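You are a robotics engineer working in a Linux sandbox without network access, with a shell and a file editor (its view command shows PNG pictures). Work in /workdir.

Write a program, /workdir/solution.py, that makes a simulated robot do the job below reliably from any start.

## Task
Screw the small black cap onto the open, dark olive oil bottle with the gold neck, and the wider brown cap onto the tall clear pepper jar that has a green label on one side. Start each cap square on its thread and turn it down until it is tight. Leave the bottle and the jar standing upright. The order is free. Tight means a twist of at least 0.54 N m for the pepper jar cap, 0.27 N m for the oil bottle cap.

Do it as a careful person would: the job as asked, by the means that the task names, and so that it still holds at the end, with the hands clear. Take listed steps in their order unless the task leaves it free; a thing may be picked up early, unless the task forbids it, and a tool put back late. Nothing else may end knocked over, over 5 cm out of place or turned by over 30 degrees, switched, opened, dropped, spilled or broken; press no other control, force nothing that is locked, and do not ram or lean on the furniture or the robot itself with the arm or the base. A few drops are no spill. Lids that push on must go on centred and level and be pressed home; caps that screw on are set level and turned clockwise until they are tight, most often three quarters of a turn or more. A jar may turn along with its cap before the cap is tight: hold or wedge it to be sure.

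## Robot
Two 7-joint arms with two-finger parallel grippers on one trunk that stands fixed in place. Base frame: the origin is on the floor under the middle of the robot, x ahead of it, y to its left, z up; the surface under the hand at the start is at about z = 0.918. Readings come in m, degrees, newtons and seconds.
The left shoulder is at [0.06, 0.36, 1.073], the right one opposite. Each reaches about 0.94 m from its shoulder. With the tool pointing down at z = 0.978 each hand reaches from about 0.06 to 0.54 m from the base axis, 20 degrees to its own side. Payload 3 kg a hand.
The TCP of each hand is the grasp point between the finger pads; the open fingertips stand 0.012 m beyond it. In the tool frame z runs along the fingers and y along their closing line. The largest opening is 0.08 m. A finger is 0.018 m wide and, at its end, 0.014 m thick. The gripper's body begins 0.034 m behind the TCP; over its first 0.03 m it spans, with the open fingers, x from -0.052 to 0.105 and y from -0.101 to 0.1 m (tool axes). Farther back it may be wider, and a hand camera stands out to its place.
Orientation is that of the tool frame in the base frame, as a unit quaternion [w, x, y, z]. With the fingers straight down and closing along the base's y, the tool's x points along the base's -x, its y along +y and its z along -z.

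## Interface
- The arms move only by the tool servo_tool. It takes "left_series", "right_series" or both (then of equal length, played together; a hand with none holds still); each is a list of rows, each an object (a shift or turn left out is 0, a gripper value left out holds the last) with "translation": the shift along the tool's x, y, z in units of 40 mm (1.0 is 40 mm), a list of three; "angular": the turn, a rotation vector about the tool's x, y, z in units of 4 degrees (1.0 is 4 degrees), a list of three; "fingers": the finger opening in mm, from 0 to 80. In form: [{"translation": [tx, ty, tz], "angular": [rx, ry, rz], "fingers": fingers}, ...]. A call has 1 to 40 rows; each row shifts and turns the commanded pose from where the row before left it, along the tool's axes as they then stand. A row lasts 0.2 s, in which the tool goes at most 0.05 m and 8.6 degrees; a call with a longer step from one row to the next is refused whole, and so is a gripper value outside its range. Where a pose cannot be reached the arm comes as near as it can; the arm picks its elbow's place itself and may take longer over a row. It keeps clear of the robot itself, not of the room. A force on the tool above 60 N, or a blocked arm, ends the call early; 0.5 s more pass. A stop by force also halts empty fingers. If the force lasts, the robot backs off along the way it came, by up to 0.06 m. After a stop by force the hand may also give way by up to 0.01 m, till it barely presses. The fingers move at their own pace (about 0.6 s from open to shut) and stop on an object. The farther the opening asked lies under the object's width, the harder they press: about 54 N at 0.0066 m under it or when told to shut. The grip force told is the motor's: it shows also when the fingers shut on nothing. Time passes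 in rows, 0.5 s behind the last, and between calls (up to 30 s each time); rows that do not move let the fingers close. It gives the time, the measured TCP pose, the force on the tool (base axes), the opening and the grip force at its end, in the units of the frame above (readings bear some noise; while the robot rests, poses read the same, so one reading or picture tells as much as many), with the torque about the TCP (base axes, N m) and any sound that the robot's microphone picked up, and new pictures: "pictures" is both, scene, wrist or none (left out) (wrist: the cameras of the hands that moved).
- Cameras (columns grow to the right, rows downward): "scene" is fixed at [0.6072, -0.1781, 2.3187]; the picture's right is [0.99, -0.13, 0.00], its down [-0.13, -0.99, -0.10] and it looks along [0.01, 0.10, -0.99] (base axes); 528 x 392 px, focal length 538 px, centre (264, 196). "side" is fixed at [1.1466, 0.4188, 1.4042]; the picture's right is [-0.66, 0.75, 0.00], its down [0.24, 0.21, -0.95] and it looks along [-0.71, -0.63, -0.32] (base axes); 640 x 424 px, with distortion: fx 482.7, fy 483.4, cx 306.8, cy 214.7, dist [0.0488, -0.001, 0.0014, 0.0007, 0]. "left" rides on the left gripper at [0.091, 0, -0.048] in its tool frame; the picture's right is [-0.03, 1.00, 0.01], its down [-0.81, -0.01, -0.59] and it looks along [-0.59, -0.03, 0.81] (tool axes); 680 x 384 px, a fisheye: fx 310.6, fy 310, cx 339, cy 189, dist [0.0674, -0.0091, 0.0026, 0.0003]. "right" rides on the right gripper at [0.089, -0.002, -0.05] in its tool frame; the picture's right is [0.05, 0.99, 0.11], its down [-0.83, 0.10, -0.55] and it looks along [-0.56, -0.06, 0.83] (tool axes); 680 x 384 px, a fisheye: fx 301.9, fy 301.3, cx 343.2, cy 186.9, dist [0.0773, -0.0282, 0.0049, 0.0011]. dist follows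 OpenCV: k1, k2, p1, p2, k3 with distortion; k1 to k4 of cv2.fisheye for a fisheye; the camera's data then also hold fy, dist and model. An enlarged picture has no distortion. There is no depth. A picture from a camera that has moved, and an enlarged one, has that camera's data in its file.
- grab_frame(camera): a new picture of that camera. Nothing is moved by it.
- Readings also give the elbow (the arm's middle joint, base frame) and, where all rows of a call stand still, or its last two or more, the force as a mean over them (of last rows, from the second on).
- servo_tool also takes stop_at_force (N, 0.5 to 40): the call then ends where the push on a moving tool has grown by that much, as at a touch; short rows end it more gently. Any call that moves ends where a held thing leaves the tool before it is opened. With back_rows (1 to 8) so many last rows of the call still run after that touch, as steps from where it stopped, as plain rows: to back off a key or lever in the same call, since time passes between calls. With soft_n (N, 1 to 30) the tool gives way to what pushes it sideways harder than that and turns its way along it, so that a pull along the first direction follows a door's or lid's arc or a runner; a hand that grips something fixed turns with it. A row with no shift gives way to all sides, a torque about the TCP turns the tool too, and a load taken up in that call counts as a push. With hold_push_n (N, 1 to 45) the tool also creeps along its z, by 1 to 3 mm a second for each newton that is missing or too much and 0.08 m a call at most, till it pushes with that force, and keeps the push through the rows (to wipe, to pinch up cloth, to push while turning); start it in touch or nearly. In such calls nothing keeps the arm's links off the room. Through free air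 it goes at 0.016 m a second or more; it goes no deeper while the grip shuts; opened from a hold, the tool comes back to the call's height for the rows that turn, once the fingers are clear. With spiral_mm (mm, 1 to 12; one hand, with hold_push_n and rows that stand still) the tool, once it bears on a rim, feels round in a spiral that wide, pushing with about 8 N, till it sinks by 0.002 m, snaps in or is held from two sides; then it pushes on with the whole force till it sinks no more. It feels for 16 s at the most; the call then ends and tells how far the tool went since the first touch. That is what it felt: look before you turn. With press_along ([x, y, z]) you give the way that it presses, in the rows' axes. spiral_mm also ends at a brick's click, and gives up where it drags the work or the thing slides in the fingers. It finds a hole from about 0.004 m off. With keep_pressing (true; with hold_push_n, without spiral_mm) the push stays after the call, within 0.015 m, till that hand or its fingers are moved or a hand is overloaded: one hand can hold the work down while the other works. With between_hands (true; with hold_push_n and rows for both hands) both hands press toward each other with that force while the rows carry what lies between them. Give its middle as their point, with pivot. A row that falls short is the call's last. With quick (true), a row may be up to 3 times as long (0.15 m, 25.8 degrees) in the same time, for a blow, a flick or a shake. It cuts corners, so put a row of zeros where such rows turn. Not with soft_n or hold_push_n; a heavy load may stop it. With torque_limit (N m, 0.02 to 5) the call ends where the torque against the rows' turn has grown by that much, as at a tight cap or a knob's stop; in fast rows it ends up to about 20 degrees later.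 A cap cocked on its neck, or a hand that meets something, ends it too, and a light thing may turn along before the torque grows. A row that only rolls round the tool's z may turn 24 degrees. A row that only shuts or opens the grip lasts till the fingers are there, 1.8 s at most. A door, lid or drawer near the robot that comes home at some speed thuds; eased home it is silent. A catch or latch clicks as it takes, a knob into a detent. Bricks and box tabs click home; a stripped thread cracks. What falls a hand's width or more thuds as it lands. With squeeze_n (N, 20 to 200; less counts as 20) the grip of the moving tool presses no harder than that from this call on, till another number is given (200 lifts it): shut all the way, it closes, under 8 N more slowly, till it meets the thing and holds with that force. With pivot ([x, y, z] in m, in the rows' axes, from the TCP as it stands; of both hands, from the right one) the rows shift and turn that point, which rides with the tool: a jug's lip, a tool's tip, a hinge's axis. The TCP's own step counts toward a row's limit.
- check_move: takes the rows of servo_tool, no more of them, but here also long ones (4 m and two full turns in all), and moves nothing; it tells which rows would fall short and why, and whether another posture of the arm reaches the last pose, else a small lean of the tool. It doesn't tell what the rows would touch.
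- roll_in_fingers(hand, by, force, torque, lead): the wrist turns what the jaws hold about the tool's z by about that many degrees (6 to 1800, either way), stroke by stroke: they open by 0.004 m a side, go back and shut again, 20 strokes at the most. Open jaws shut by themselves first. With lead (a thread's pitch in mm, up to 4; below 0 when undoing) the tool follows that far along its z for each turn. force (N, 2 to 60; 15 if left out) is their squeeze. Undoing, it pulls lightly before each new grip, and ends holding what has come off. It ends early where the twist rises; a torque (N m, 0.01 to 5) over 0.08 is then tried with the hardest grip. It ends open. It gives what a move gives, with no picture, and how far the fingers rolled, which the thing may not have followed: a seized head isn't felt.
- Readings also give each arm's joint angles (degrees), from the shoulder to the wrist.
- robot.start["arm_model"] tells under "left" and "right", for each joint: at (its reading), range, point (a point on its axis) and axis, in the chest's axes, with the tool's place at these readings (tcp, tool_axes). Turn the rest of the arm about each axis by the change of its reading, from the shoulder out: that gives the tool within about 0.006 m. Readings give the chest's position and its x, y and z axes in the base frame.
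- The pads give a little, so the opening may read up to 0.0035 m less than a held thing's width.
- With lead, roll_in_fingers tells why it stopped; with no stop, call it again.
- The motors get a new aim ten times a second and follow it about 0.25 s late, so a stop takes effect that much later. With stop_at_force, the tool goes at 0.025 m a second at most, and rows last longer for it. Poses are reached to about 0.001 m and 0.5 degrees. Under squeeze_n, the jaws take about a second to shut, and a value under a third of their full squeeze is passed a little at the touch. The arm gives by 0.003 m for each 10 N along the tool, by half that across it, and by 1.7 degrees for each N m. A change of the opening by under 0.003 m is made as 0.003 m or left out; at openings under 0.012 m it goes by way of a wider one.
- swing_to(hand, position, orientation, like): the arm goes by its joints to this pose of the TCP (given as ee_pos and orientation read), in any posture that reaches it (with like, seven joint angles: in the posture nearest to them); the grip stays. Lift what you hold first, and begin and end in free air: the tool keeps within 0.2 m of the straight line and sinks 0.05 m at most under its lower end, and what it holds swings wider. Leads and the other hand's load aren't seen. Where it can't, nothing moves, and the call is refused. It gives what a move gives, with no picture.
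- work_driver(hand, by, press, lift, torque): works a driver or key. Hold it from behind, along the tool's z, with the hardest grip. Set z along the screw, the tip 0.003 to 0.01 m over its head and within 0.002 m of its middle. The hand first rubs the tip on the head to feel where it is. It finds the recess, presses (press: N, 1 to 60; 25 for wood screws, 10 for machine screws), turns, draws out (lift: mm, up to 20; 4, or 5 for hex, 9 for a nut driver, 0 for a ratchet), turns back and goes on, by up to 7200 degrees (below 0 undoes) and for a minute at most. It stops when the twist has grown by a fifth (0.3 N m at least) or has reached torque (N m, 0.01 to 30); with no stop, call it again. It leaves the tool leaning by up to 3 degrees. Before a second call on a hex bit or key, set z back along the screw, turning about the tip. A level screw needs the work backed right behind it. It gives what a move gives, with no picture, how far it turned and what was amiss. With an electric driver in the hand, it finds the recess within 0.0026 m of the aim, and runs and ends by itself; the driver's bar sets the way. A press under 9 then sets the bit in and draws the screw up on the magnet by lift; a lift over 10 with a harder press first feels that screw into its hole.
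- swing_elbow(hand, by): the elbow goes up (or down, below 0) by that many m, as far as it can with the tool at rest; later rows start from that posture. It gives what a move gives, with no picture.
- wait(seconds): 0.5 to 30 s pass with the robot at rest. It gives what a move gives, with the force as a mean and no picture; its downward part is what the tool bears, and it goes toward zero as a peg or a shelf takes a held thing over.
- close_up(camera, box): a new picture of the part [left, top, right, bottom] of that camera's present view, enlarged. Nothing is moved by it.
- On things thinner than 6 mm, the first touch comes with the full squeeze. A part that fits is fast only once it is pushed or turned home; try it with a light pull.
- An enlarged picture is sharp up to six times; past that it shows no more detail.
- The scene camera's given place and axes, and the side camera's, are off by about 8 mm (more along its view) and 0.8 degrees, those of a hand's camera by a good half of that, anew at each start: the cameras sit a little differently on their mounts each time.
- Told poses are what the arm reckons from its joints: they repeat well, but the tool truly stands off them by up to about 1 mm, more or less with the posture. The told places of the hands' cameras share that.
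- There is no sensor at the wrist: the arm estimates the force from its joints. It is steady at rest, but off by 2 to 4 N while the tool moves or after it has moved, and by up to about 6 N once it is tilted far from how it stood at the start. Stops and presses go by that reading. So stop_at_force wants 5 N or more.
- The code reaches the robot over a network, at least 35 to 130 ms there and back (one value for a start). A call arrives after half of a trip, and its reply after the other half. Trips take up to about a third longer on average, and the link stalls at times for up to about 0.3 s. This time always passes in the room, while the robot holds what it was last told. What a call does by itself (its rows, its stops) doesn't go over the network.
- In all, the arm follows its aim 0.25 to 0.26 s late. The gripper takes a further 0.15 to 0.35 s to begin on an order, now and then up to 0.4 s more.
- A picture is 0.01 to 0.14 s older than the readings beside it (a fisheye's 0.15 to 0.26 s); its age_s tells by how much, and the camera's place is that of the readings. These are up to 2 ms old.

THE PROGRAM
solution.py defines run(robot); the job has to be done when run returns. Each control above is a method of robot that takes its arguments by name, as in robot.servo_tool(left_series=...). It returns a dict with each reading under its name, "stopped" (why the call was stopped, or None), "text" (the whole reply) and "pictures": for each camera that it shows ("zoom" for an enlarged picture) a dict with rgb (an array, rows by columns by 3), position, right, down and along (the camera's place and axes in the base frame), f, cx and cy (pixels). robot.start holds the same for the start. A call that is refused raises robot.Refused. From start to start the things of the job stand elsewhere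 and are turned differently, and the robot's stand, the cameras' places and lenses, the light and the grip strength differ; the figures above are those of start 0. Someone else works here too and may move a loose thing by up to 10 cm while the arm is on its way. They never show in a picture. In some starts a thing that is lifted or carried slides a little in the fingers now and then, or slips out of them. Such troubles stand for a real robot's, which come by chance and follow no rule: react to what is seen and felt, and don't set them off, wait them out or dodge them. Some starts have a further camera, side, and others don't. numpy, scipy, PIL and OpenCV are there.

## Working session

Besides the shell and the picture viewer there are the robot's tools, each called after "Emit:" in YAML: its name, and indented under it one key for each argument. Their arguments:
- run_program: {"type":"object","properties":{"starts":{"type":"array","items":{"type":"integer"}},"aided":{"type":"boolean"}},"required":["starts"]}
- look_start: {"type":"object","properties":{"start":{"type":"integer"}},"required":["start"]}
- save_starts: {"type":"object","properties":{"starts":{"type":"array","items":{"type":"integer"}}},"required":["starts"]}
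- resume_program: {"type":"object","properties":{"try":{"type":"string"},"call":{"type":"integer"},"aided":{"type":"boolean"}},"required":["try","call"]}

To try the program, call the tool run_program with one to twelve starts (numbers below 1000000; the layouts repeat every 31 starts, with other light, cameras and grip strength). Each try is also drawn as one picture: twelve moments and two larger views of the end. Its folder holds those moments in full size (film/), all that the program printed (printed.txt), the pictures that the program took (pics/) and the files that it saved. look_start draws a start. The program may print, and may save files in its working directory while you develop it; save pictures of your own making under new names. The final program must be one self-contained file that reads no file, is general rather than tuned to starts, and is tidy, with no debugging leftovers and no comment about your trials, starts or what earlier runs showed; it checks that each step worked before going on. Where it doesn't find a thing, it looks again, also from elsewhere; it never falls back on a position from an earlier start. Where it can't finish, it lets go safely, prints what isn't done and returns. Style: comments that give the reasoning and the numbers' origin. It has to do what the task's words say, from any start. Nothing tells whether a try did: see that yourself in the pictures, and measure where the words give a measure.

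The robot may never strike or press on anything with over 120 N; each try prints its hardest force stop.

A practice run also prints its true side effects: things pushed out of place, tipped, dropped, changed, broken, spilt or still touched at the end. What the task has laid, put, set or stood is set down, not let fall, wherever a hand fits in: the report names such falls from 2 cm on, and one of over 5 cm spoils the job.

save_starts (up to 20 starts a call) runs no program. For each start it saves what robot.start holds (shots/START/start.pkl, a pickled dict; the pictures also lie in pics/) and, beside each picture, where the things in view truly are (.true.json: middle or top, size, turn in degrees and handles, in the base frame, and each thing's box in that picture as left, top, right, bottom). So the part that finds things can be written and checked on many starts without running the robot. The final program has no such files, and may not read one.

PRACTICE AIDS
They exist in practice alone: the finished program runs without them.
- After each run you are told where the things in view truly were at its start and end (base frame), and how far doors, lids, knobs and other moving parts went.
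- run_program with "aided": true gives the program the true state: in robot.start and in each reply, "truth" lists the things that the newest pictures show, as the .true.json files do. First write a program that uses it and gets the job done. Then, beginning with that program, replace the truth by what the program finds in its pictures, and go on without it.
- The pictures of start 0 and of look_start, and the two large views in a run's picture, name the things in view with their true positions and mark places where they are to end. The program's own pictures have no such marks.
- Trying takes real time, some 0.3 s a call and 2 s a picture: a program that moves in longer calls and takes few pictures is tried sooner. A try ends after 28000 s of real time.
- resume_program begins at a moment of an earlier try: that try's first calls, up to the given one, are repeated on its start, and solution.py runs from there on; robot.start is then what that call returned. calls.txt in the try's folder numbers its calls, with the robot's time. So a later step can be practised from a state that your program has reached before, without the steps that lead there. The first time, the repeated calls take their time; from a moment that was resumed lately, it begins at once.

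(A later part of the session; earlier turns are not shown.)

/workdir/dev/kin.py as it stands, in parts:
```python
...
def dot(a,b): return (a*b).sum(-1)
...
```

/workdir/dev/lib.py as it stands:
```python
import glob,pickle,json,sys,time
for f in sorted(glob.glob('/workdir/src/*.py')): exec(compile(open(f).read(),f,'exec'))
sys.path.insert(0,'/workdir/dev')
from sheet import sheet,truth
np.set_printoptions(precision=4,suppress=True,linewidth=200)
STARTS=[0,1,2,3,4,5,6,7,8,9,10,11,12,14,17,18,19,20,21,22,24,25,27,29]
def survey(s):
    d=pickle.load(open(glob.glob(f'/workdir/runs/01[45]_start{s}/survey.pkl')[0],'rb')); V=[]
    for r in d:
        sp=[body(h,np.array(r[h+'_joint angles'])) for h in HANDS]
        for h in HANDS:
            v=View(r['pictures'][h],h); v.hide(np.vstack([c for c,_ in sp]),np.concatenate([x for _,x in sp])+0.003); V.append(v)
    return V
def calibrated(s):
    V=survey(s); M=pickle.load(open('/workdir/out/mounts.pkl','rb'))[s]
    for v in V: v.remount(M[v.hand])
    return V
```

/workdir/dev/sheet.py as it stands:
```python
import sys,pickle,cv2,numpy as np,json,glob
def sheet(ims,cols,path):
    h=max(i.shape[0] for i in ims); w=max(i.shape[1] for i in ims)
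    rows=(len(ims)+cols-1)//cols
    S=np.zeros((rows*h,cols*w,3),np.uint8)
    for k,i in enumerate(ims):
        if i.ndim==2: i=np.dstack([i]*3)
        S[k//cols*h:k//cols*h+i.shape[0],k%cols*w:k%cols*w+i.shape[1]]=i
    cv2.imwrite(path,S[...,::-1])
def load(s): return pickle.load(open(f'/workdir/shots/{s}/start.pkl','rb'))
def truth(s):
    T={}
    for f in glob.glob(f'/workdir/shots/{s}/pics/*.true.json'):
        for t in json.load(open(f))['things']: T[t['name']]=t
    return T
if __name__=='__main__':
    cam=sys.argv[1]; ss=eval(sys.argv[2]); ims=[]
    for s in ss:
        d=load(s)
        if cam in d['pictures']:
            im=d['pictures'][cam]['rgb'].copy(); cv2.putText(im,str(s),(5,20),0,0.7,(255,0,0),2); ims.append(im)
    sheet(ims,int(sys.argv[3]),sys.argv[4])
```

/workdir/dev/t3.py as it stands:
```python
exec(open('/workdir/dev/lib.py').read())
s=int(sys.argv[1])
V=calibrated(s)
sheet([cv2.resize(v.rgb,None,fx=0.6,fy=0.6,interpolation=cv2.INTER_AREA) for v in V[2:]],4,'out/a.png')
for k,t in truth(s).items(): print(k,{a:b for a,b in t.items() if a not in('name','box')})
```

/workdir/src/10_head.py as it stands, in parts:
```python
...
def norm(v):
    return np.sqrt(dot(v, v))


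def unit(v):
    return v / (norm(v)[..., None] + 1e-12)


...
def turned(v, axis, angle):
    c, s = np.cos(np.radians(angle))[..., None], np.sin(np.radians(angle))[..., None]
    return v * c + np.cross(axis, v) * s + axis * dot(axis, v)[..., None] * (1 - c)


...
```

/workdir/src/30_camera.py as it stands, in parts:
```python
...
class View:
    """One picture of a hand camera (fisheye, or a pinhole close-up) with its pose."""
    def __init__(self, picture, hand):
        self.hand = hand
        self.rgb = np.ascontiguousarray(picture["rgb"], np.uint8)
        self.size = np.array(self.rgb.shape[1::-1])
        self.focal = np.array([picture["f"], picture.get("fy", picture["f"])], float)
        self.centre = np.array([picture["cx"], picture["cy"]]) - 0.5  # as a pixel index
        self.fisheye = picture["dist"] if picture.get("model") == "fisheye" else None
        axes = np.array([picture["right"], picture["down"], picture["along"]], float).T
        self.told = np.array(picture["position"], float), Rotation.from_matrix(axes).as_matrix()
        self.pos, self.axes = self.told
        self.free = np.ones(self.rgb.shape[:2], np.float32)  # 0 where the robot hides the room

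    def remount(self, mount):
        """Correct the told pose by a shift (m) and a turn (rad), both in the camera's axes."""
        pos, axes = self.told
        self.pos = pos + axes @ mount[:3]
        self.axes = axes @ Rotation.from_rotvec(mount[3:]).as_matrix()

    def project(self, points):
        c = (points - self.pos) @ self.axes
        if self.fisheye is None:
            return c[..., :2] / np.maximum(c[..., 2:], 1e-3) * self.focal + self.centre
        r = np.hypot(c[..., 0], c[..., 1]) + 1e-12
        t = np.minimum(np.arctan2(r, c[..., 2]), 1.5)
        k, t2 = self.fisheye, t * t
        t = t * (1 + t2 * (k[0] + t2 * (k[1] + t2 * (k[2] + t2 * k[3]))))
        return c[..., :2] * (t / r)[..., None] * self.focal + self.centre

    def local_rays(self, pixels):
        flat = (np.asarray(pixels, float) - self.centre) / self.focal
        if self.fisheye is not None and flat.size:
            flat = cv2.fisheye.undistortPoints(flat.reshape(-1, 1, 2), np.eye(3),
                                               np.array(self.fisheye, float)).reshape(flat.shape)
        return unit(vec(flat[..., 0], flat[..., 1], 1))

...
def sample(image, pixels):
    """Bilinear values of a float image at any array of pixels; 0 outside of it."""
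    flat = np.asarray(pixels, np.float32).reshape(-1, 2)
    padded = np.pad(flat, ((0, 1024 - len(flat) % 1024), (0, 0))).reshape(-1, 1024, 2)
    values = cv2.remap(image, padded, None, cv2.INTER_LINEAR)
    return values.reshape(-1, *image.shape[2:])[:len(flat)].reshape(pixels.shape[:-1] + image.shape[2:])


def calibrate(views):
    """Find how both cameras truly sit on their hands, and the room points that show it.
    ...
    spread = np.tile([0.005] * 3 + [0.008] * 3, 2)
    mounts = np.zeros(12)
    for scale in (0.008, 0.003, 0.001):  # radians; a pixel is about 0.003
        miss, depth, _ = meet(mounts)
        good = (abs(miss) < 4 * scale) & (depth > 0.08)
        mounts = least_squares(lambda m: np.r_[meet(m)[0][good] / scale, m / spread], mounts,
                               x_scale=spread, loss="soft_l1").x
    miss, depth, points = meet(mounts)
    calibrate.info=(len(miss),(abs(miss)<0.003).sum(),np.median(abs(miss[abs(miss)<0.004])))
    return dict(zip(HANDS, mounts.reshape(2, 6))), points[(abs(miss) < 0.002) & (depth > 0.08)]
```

```bash
cd /workdir
python - <<'E'
import sys; sys.path.insert(0,'dev')
from sheet import *
fs=['runs/008_start2/pics/006_zoom','runs/008_start2/pics/011_zoom','runs/008_start2/pics/016_zoom','runs/010_start2/pics/023_zoom','runs/010_start2/pics/026_zoom','runs/010_start2/pics/041_zoom']
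sheet([cv2.resize(cv2.imread(f+'.png')[...,::-1],None,fx=.8,fy=.8,interpolation=cv2.INTER_AREA) for f in fs],3,'out/a.png')
for f in fs: print(open(f+'.json').read().replace('\n','').replace(' ','')[:400])
E
```

```text
{"position":[0.7536,0.1335,1.073],"right":[0.8362,-0.5441,0.0682],"down":[-0.1917,-0.1734,0.966],"along":[-0.5138,-0.8209,-0.2494],"f":780.5,"cx":362.7,"cy":320.3,"age_s":0.206}
{"position":[0.547,0.173,1.0735],"right":[0.9748,0.2115,0.0707],"down":[-0.015,-0.2543,0.967],"along":[0.2225,-0.9437,-0.2448],"f":779.7,"cx":365.6,"cy":326.3,"age_s":0.184}
{"position":[0.3078,0.0974,1.2],"right":[0.5607,0.8257,0.0609],"down":[0.376,-0.3195,0.8698],"along":[0.7377,-0.4648,-0.4896],"f":1016.0,"cx":356.4,"cy":327.2,"age_s":0.193}
{"position":[0.6589,-0.019,1.2333],"right":[0.8173,-0.5748,0.0401],"down":[-0.4882,-0.6538,0.5781],"along":[-0.3059,-0.4921,-0.815],"f":605.4,"cx":378.5,"cy":404.1,"age_s":0.188}
{"position":[0.6578,-0.0198,1.1829],"right":[0.8176,-0.5744,0.0405],"down":[-0.488,-0.6538,0.5782],"along":[-0.3055,-0.4926,-0.8149],"f":468.5,"cx":372.6,"cy":279.8,"age_s":0.212}
{"position":[0.6095,-0.0012,1.1931],"right":[0.9974,-0.0571,0.0452],"down":[-0.0727,-0.811,0.5804],"along":[0.0036,-0.5822,-0.813],"f":468.5,"cx":372.6,"cy":279.8,"age_s":0.183}
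```

View /workdir/out/a.png

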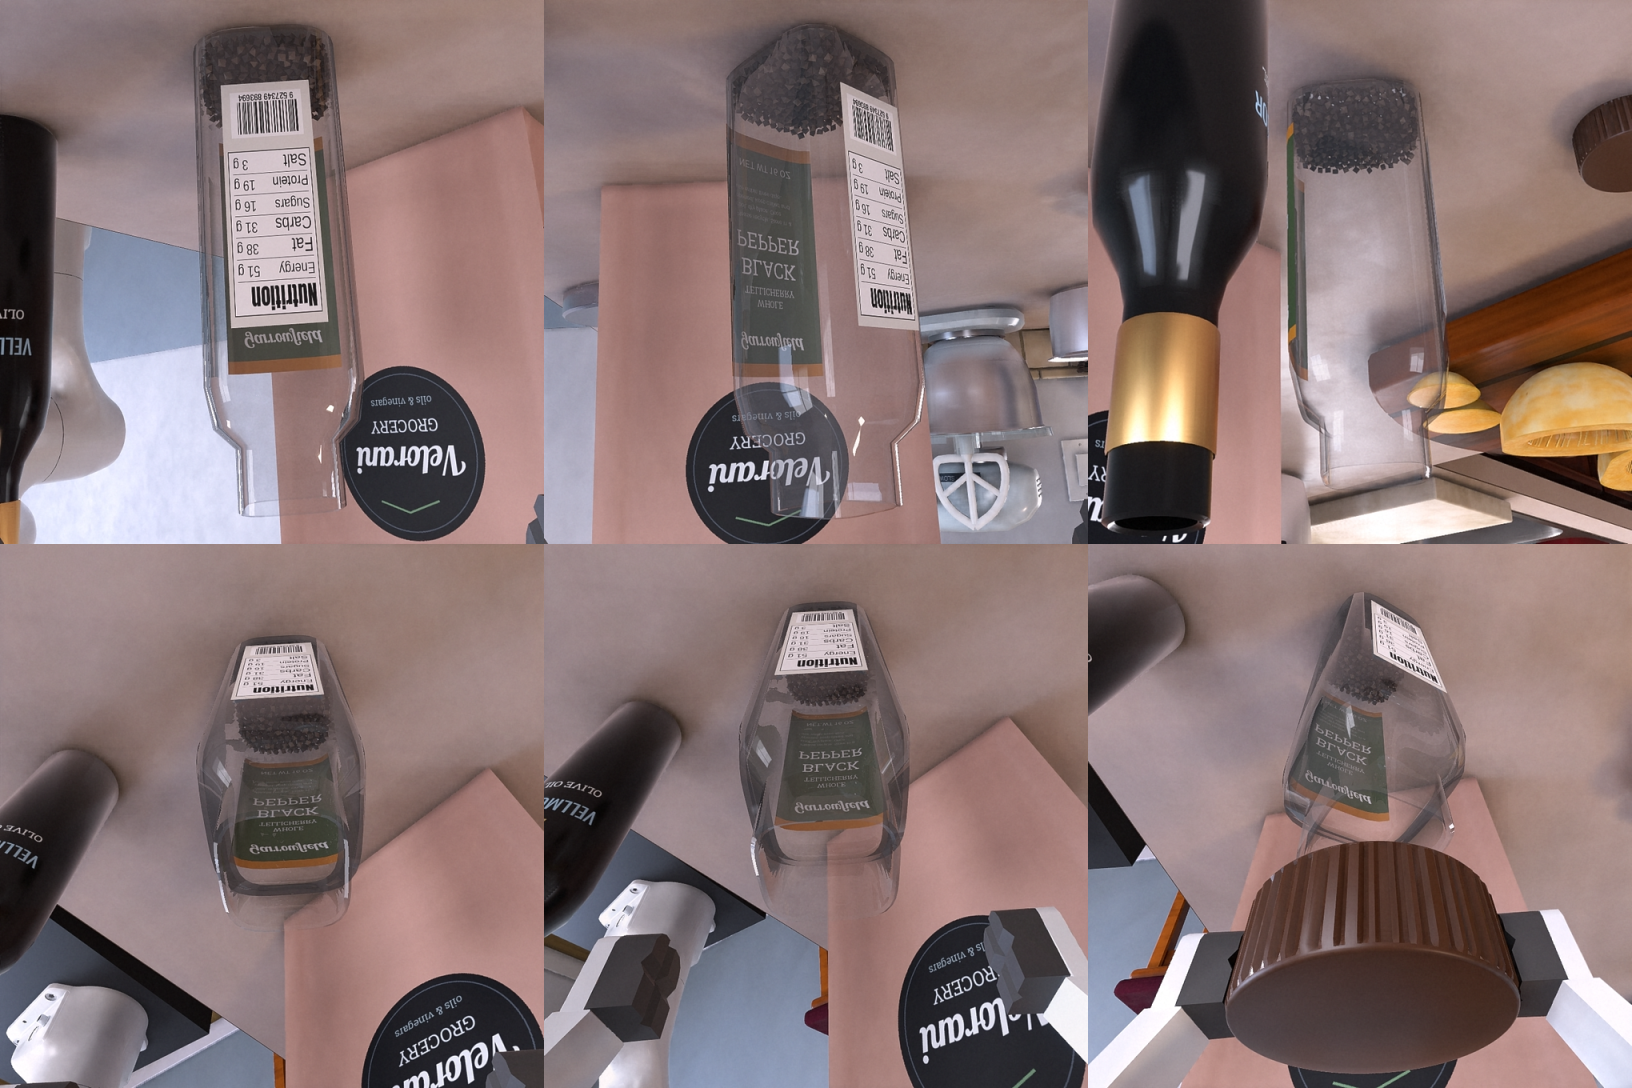

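```bash
cd /workdir && cat > dev/t5.py <<'E'
exec(open('/workdir/dev/lib.py').read())
M=pickle.load(open('out/mounts.pkl','rb'))[2]; print(M)
def load(f,hand):
    p=json.load(open(f+'.json')); p['rgb']=cv2.imread(f+'.png')[...,::-1]; v=View(p,hand); v.remount(M[hand]); return v
fs=['runs/008_start2/pics/006_zoom','runs/008_start2/pics/011_zoom','runs/010_start2/pics/023_zoom','runs/010_start2/pics/026_zoom','runs/010_start2/pics/041_zoom']
V=[load(f,'left') for f in fs]
c=np.array([.603,-.095,.908]); yaw=-32
ims=[]
for side in (0.036,-0.036):
  for v in V:
    zz,xx=np.mgrid[0.17:0:-0.0004,-0.05:0.05:0.0004]
    P=c+turned(vec(xx,side,zz),UP,np.array(yaw,float))
    im=sample(v.rgb.astype(np.float32),v.project(P)).astype(np.uint8).copy()
    for z in np.arange(0,0.17,0.02): cv2.line(im,(0,int((0.17-z)/0.0004)),(20,int((0.17-z)/0.0004)),(255,255,0),1); cv2.putText(im,'%d'%(z*1000+.5),(22,int((0.17-z)/0.0004)+4),0,0.35,(255,255,0))
    for x in (-0.02,0,0.02): cv2.line(im,(int((x+0.05)/0.0004+.5),0),(int((x+0.05)/0.0004+.5),430),(0,255,255),1)
    ims.append(im)
sheet(ims,5,'out/a.png')
E
python dev/t5.py; grep -n close_up runs/008_start2/calls.txt runs/010_start2/calls.txt | cut -c1-160; python - <<'E'
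import sys; sys.path.insert(0,'/workdir/dev')
from sheet import *
print(truth(2)['pepper jar'])
E
```

```text
{'left': array([ 0.0006, -0.0018,  0.0077,  0.0007, -0.0009, -0.0035]), 'right': array([ 0.0047, -0.0017,  0.0049,  0.0039, -0.0045, -0.0092])}
runs/008_start2/calls.txt:5:5 8.1 s close_up
runs/008_start2/calls.txt:9:9 13.0 s close_up
runs/008_start2/calls.txt:13:13 18.9 s close_up
runs/010_start2/calls.txt:5:5 8.1 s close_up
runs/010_start2/calls.txt:9:9 13.0 s close_up
runs/010_start2/calls.txt:13:13 18.9 s close_up
runs/010_start2/calls.txt:17:17 24.7 s close_up
runs/010_start2/calls.txt:20:20 26.0 s close_up
runs/010_start2/calls.txt:32:32 49.5 s close_up
{'name': 'pepper jar', 'centre': [0.603, -0.095, 1.006], 'size': [0.064, 0.072, 0.197], 'yaw': -32.0, 'tilt': 0, 'foot_top_z': [0.908, 1.105], 'box': [115, 128, 195, 231]}
```

View /workdir/out/a.png

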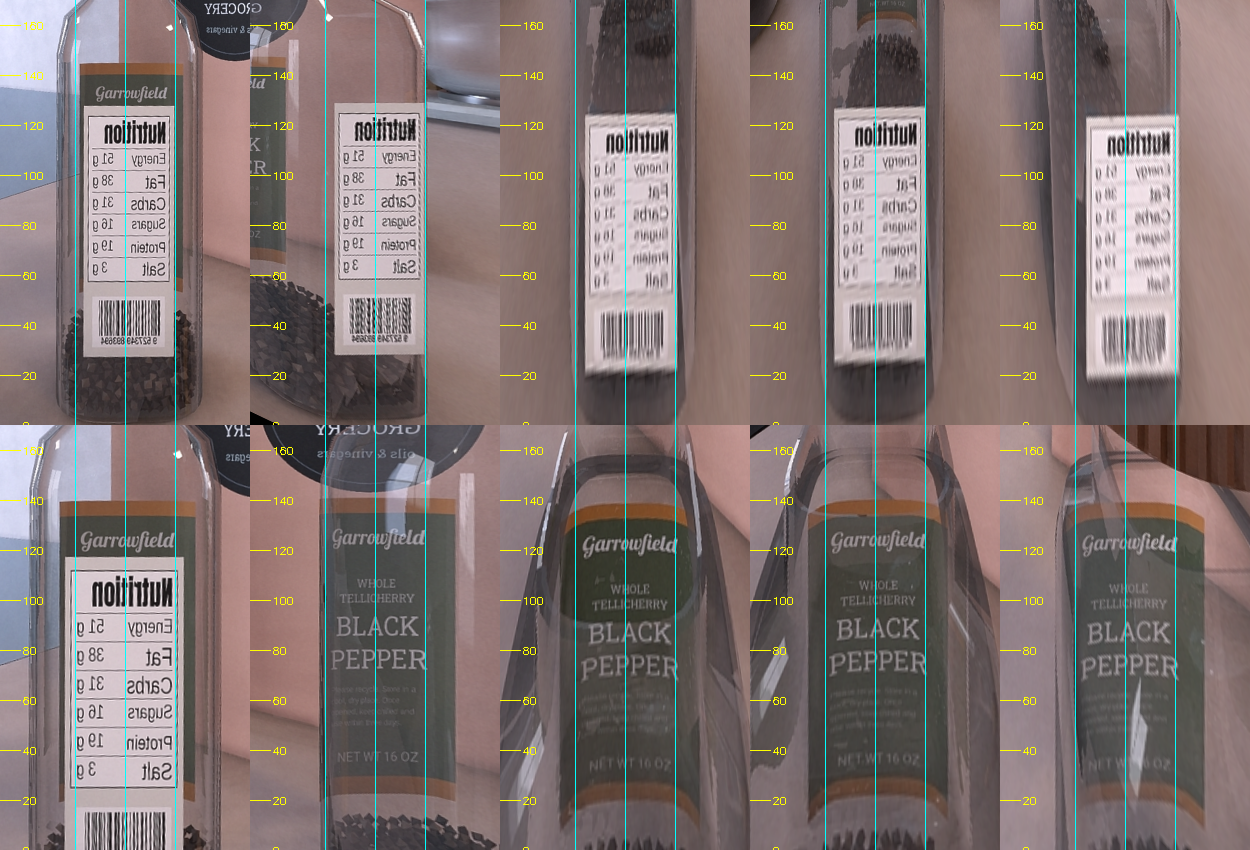

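```bash
cd /workdir && cat > dev/t6.py <<'E'
exec(open('/workdir/dev/lib.py').read())
def edge_field(view):
    """Per pixel: the direction in the room, square to the ray, in which the picture gets brighter."""
    shade = np.log(cv2.GaussianBlur(view.rgb.astype(np.float32), (0, 0), 1.0) + 30)
    gx, gy = (cv2.Sobel(shade, -1, *order) / 8 for order in ((1, 0), (0, 1)))
    channel = (gx ** 2 + gy ** 2).argmax(-1)[..., None]
    gx, gy = (np.take_along_axis(g, channel, -1)[..., 0] for g in (gx, gy))
    steep = np.hypot(gx, gy)
    rows, cols = np.indices(steep.shape)
    rays = view.rays(vec(cols, rows))
    across = unit(gx[..., None] * np.gradient(rays, axis=1) + gy[..., None] * np.gradient(rays, axis=0))
    ridge = cv2.Canny((gx * 4000).astype(np.int16), (gy * 4000).astype(np.int16), 50, 100, L2gradient=True) > 0
    weight = (steep / (cv2.dilate(steep, np.ones((5, 5))) + 0.006)) ** 2
    field = np.dstack([across * weight[..., None], np.ones_like(steep)]) * view.free[..., None]
    pick = ridge & (view.free > 0.99)
    return field.astype(np.float32), rays[pick], across[pick]

def edge_points(views):
    fields = [edge_field(v) for v in views]
    depths = 1 / np.linspace(1 / 1.3, 1 / 0.15, 260)
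    out=[]
    for k,(view, (_, rays, across)) in enumerate(zip(views, fields)):
        rays, across = rays[::3], across[::3]
        points = view.pos + rays[:, None] * depths[:, None]
        inside = points[..., 2] > 0.6
        p = points[inside]; a=np.broadcast_to(across[:,None],points.shape)[inside].astype(np.float32)
        agree, seen = np.zeros((2, len(p)),np.float32)
        for j in np.argsort([norm(v.pos - view.pos) for v in views])[1:10]:
            f = sample(fields[j][0], views[j].project(p))
            agree += np.maximum(dot(f[:, :3], a), 0) ** 2
            seen += f[:, 3]
        score = np.zeros(inside.shape); score[inside] = agree / (seen + 2)
        best = score.argmax(1); n = np.arange(len(best))
        s1=score[n,best]
        s2=np.where(abs(np.arange(len(depths))-best[:,None])>5,score,0).max(1)
        out.append(np.c_[points[n, best], s1, s2, np.full(len(n),k)])
    return np.vstack(out)
if __name__=='__main__':
  for s in eval(sys.argv[1]):
    V=calibrated(s); t=time.time(); P=edge_points(V); print(s,len(P),time.time()-t)
    np.save(f'out/pts{s}.npy',P)
E
python dev/t6.py "[4,2]"
cat > dev/t7.py <<'E'
exec(open('/workdir/dev/lib.py').read())
ims=[]
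for s in eval(sys.argv[1]):
    P=np.load(f'out/pts{s}.npy')
    for cond in (P[:,3]>0.3,(P[:,3]>0.3)&(P[:,4]<0.75*P[:,3])):
        Q=P[cond&(P[:,2]>0.88)]
        Q=Q[np.argsort(Q[:,2])]
        im=np.full((600,800,3),255,np.uint8)
        col=cv2.applyColorMap(np.clip((Q[:,2]-0.88)/0.45*255,0,255).astype(np.uint8),cv2.COLORMAP_TURBO)[:,0,::-1]
        for q,c in zip(Q,col): cv2.circle(im,(int((0.8-q[1])*500),int((1.25-q[0])*500)),1,tuple(int(x) for x in c),-1)
        ims.append(im)
sheet(ims,2,'out/a.png')
E
python dev/t7.py "[4,2]"
```

```text
4 114137 23.094053268432617
2 136985 27.984180450439453
```

View /workdir/out/a.png

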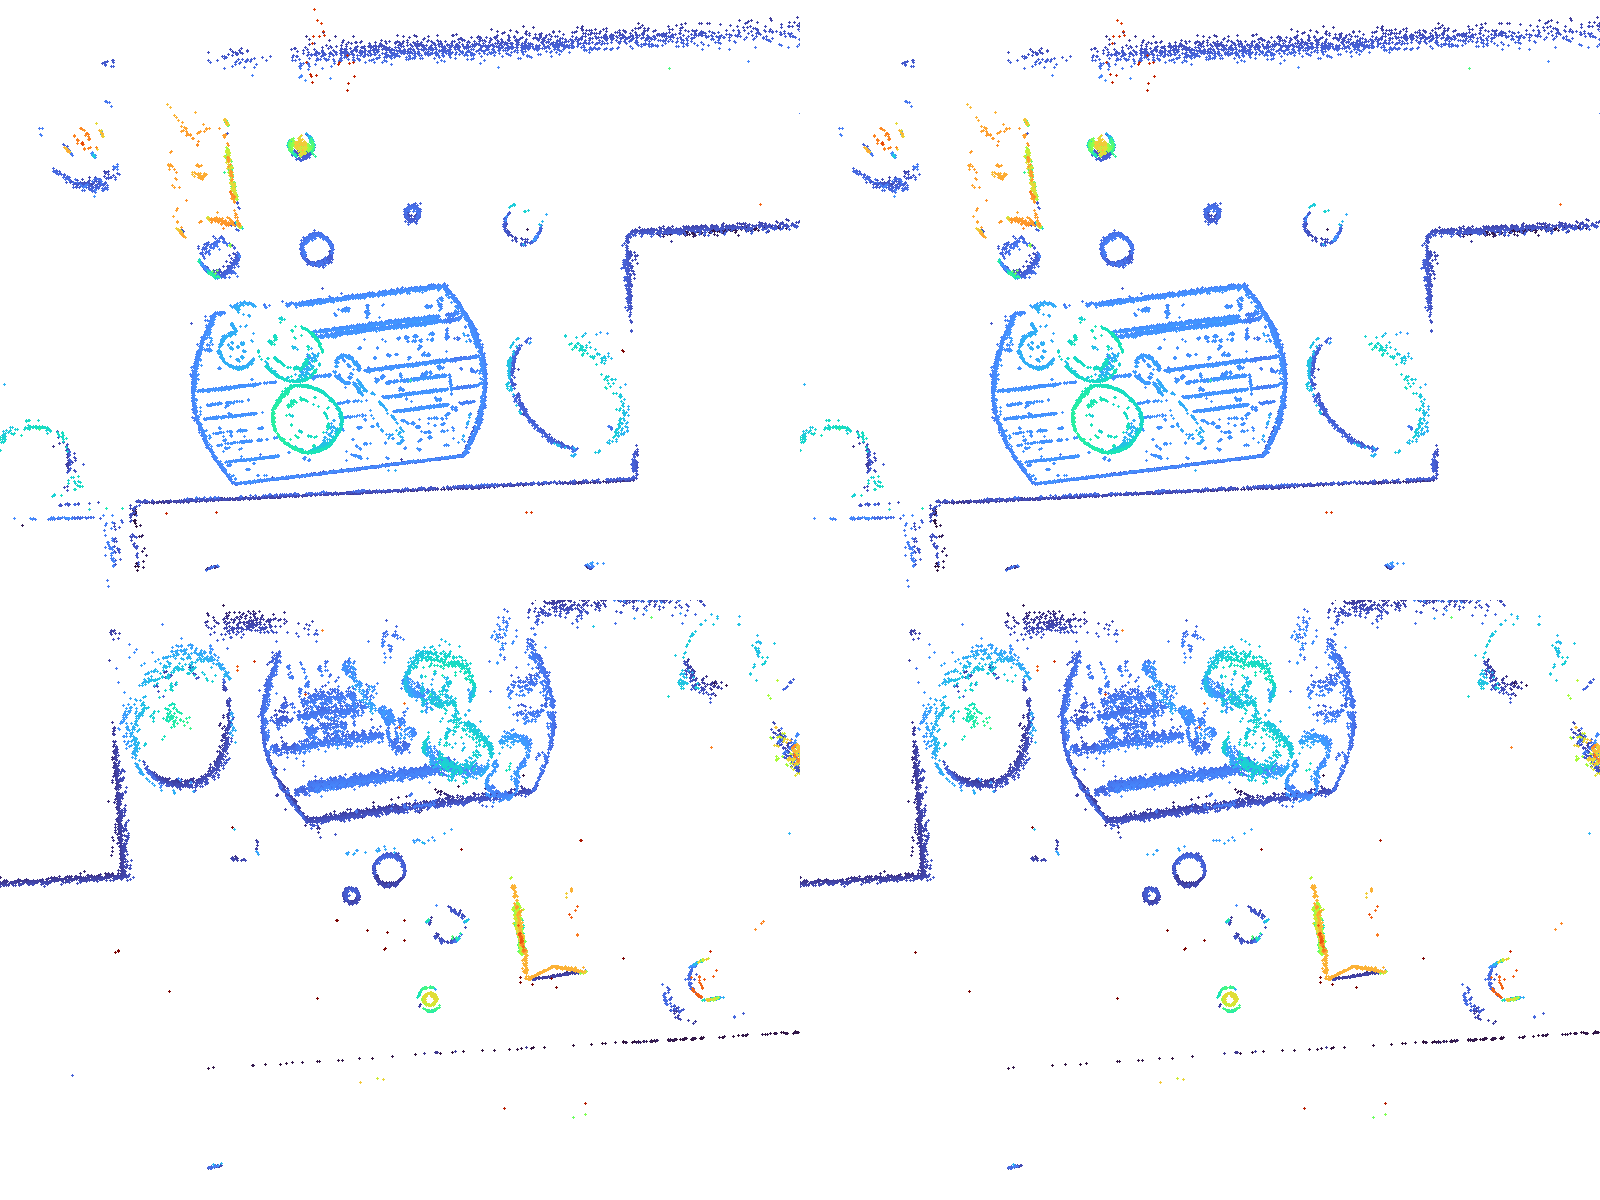

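```bash
cd /workdir && sed -i 's/for cond in .*/for cond in ((P[:,3]>0.15)\&(P[:,4]<0.6*P[:,3]),(P[:,3]>0.1)\&(P[:,4]<0.75*P[:,3])):/' dev/t7.py && python dev/t7.py "[4,2]"
```

```text
(no output)
```

View /workdir/out/a.png

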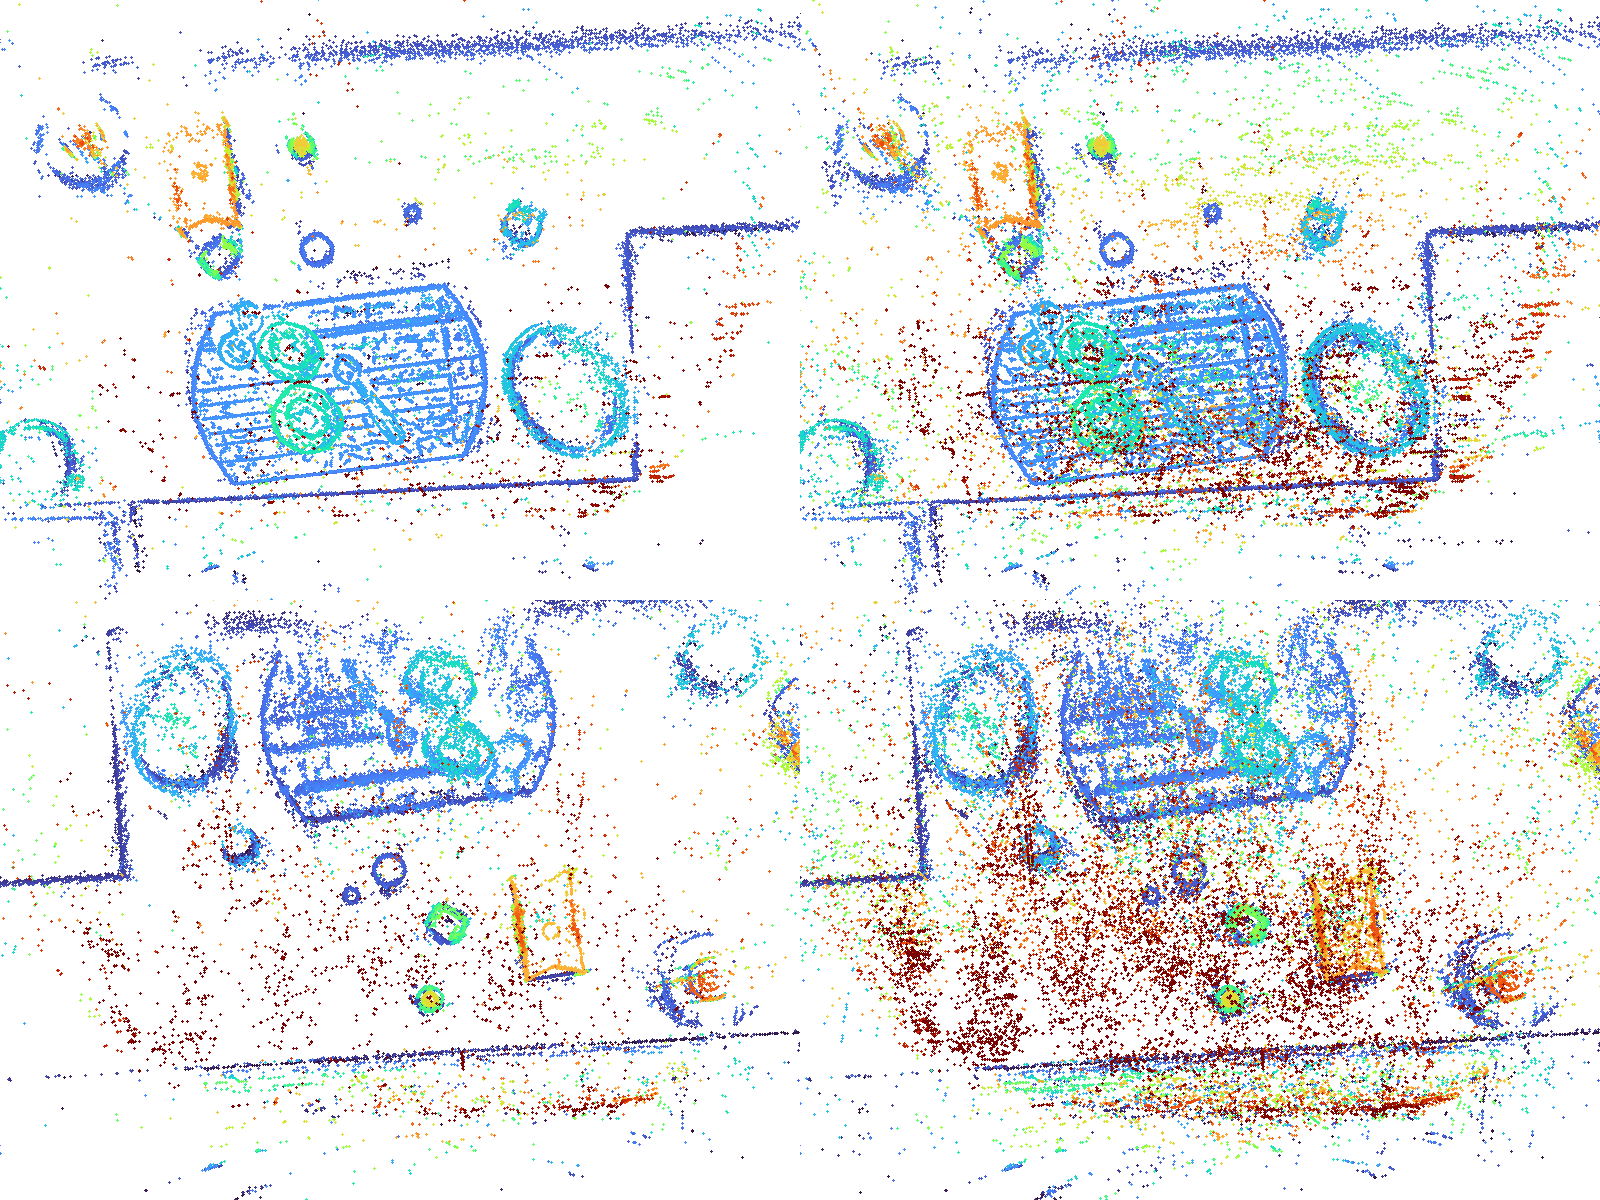

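```bash
cd /workdir && cat > dev/t7.py <<'E'
exec(open('/workdir/dev/lib.py').read())
ims=[]
def agree(Q,r,n):
    d,i=cKDTree(Q[:,:3]).query(Q[:,:3],24,distance_upper_bound=r)
    who=np.sort(np.r_[Q[:,5],-1][i],1)
    cnt=(np.diff(who,axis=1,prepend=-1)>0).sum(1)
    return Q[cnt>=n]
def draw(Q):
        Q=Q[np.argsort(Q[:,2])]
        im=np.full((500,800,3),255,np.uint8)
        col=cv2.applyColorMap(np.clip((Q[:,2]-0.88)/0.45*255,0,255).astype(np.uint8),cv2.COLORMAP_TURBO)[:,0,::-1]
        for q,c in zip(Q,col): cv2.circle(im,(int((0.8-q[1])*500),int((1.15-q[0])*500)),1,tuple(int(x) for x in c),-1)
        return im
if __name__=='__main__':
  for s in eval(sys.argv[1]):
    P=np.load(f'out/pts{s}.npy'); P=P[P[:,2]>0.88]
    ims.append(draw(agree(P[(P[:,3]>0.13)&(P[:,4]<0.7*P[:,3])],0.008,4)))
    ims.append(draw(agree(P[(P[:,3]>0.13)&(P[:,4]<0.7*P[:,3])],0.012,4)))
  sheet(ims,2,'out/a.png')
E
python dev/t7.py "[4,2]"
```

```text
(no output)
```

View /workdir/out/a.png

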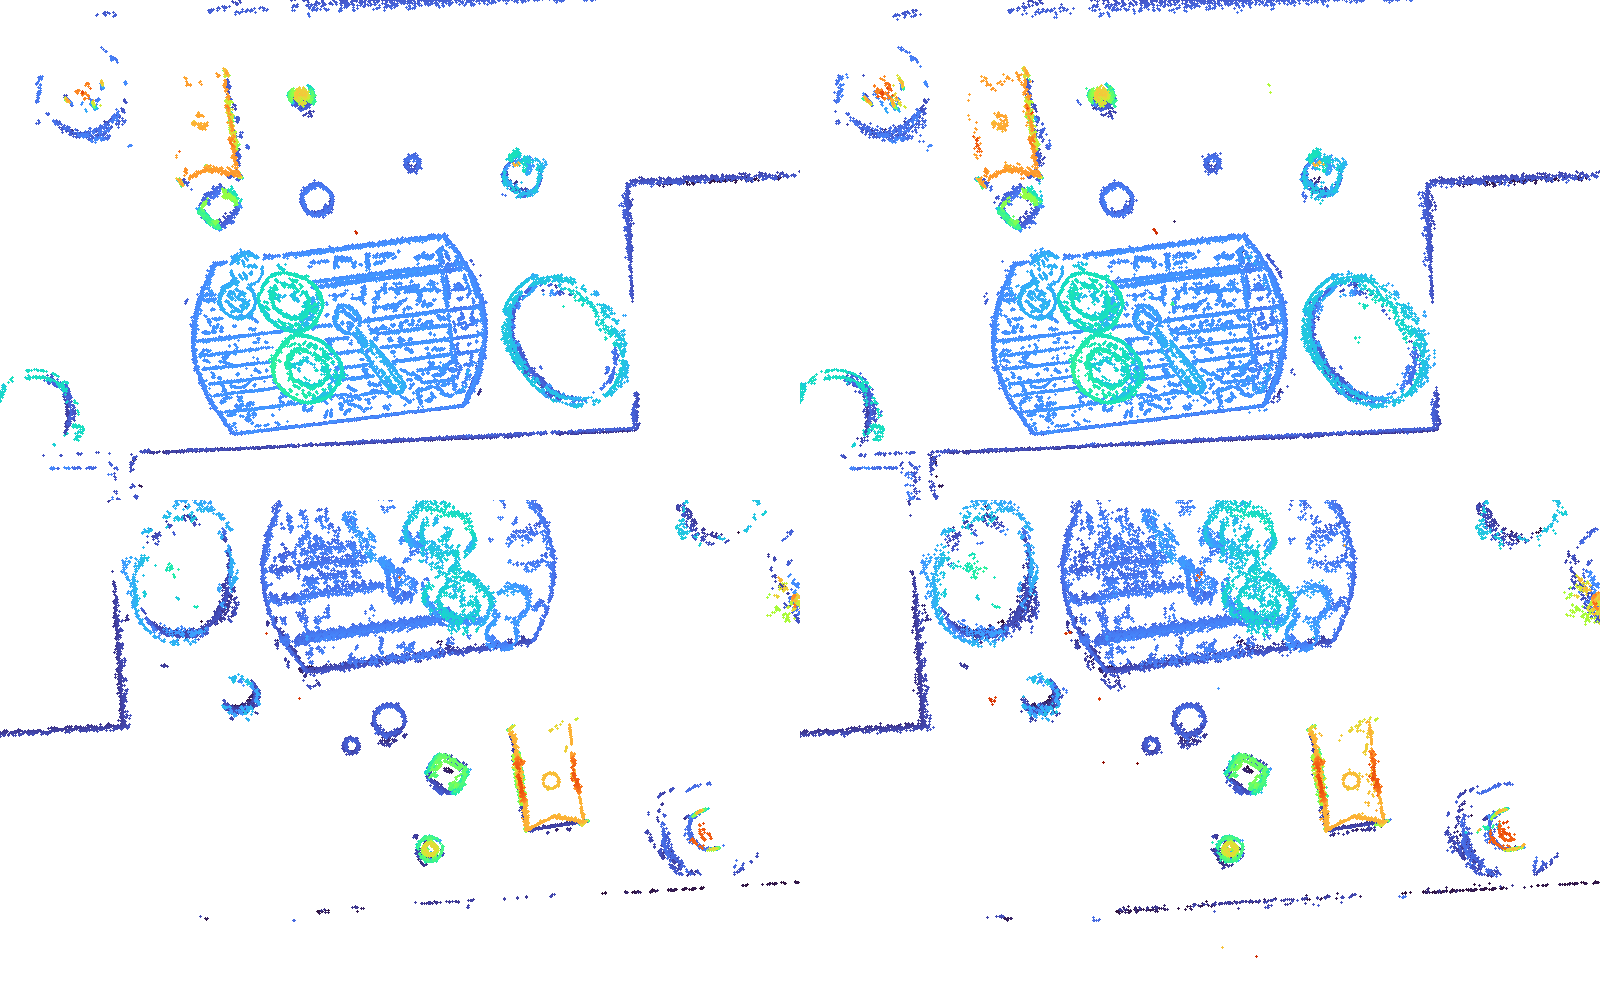

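```bash
cd /workdir && python - <<'E'
import re
s=open('src/30_camera.py').read()
s=s.replace("    calibrate.info=(len(miss),(abs(miss)<0.003).sum(),np.median(abs(miss[abs(miss)<0.004])))\n","")
old=s[s.index("    def project(self, points):"):s.index("    def local_rays")]
new='''    def project(self, points):
        kind = points.dtype.type  # single precision stays single: it is three times as fast
        x, y, z = np.tensordot(kind(self.axes), points - kind(self.pos), (0, -1))
        if self.fisheye is None:
            scale = 1 / np.maximum(z, 1e-3)
        else:
            r = np.sqrt(x * x + y * y + 1e-14)
            t = np.minimum(np.arctan2(r, z), 1.5)
            k, t2 = self.fisheye, t * t
            scale = t / r * (1 + t2 * (k[0] + t2 * (k[1] + t2 * (k[2] + t2 * k[3]))))
        (fx, fy), (cx, cy) = self.focal.tolist(), self.centre.tolist()
        return np.stack([x * scale * fx + cx, y * scale * fy + cy], -1)

'''
s=s.replace(old,new)
s=s.replace('''self.fisheye = picture["dist"] if picture.get("model") == "fisheye" else None''','''self.fisheye = list(map(float, picture["dist"])) if picture.get("model") == "fisheye" else None''')
open('src/30_camera.py','w').write(s)
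E
cat > src/40_room.py <<'E'
# ---------------------------------------------------------------------------------------------
# The room.  Its surfaces are too plain for ordinary stereo, but their edges can be matched.
# ---------------------------------------------------------------------------------------------

def edge_field(view):
    """For each pixel the way (in the room) in which it gets brighter, with length 1 on an edge and
    0 off it; and rays and ways of the edge pixels alone."""
    shade = np.log(cv2.GaussianBlur(view.rgb.astype(np.float32), (0, 0), 1.0) + 30)
    gx, gy = (cv2.Sobel(shade, -1, *order) / 8 for order in ((1, 0), (0, 1)))
    channel = (gx ** 2 + gy ** 2).argmax(-1)[..., None]
    gx, gy = (np.take_along_axis(g, channel, -1) for g in (gx, gy))
    steep = np.hypot(gx, gy)[..., 0]
    rays = view.rays(vec(*np.indices(steep.shape)[::-1])).astype(np.float32)
    ways = unit(gx * np.gradient(rays, axis=1) + gy * np.gradient(rays, axis=0))
    crest = (steep / (cv2.dilate(steep, np.ones((5, 5))) + 0.006)) ** 2  # 0.006: the grain's share
    field = np.dstack([ways * crest[..., None], np.ones_like(steep)]) * view.free[..., None]
    edges = cv2.Canny(np.int16(gx * 4000), np.int16(gy * 4000), 50, 100, L2gradient=True) * view.free > 250
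    return field, rays[edges], ways[edges]


def edge_points(views):
    """Points on the room's edges: along each edge pixel's ray, the depth at which the nine nearest
    views show an edge that runs the same way."""
    fields = [edge_field(view) for view in views]
    depths = 1 / np.linspace(1 / 1.3, 1 / 0.16, 240, dtype=np.float32)  # steps of about a pixel
    found, finders = [], []
    for number, (view, (_, rays, ways)) in enumerate(zip(views, fields)):
        rays, ways = rays[::3], ways[::3]
        ray, depth = np.nonzero(abs(view.pos[2] + rays[:, 2:] * depths - 1.05) < 0.3)
        points, way = np.float32(view.pos) + rays[ray] * depths[depth, None], ways[ray]
        agree, seen = np.zeros((2, len(ray)), np.float32)
        for other in np.argsort([norm(v.pos - view.pos) for v in views])[1:10]:
            shown = sample(fields[other][0], views[other].project(points))
            agree += np.maximum(dot(shown[:, :3], way), 0) ** 2
            seen += shown[:, 3]
        score = np.zeros((len(rays), len(depths)), np.float32)
        score[ray, depth] = agree / (seen + 2)
        best = score.argmax(1)
        rival = np.where(abs(np.arange(len(depths)) - best[:, None]) > 5, score, 0).max(1)
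        sure = score.max(1) > np.maximum(0.13, rival / 0.7)
        found.append(view.pos + rays[sure] * depths[best[sure], None])
        finders += [number] * sure.sum()
    points = np.vstack(found)
    # Chance matches scatter: keep what four views put within 12 mm, and no lone specks of that.
    _, near = cKDTree(points).query(points, 24, distance_upper_bound=0.012)
    points = points[(np.diff(np.sort(np.r_[finders, -1][near]), prepend=-1) > 0).sum(1) >= 4]
    return points[cKDTree(points).query(points, [20])[0][:, 0] < 0.05]


E
cat > dev/t6.py <<'E'
exec(open('/workdir/dev/lib.py').read())
for s in eval(sys.argv[1]):
    V=calibrated(s); t=time.time(); P=edge_points(V); print(s,len(P),round(time.time()-t,1),end='; ',flush=True)
    np.save(f'out/pts{s}.npy',P)
E
cat > dev/t7.py <<'E'
exec(open('/workdir/dev/lib.py').read())
def draw(Q,k=330):
        Q=Q[np.argsort(Q[:,2])]
        im=np.full((int(1.1*k),int(1.6*k),3),255,np.uint8)
        col=cv2.applyColorMap(np.clip((Q[:,2]-0.88)/0.45*255,0,255).astype(np.uint8),cv2.COLORMAP_TURBO)[:,0,::-1]
        for q,c in zip(Q,col): cv2.circle(im,(int((0.8-q[1])*k),int((1.15-q[0])*k)),1,tuple(int(x) for x in c),-1)
        im[-1]=0; im[:,-1]=0
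        return im
if __name__=='__main__':
  ims=[]
  for s in eval(sys.argv[1]):
    P=np.load(f'out/pts{s}.npy'); P=P[P[:,2]>0.88]
    ims.append(draw(P)); cv2.putText(ims[-1],str(s),(5,350),0,0.7,(0,0,0),2)
  sheet(ims,3,'out/a.png')
E
export OMP_NUM_THREADS=1 OPENBLAS_NUM_THREADS=1
python dev/t6.py "STARTS[:12]" & python dev/t6.py "STARTS[12:]"; wait; python dev/t7.py "STARTS[:12]"
```

```text
0 27332 9.4; 12 34803 9.6; 1 29499 10.6; 14 37568 11.8; 2 29188 10.7; 17 24361 9.5; 3 32270 8.8; 18 34141 9.0; 19 28565 7.7; 4 40054 8.6; 5 23572 8.3; 20 30008 9.1; 6 29713 8.0; 21 34972 8.9; 7 32051 9.2; 22 36162 10.5; 8 32931 9.2; 24 27661 10.2; 9 26819 10.5; 25 36304 9.3; 27 31428 8.1; 10 22018 10.5; 11 25408 10.0; 29 28996 10.3; 
```

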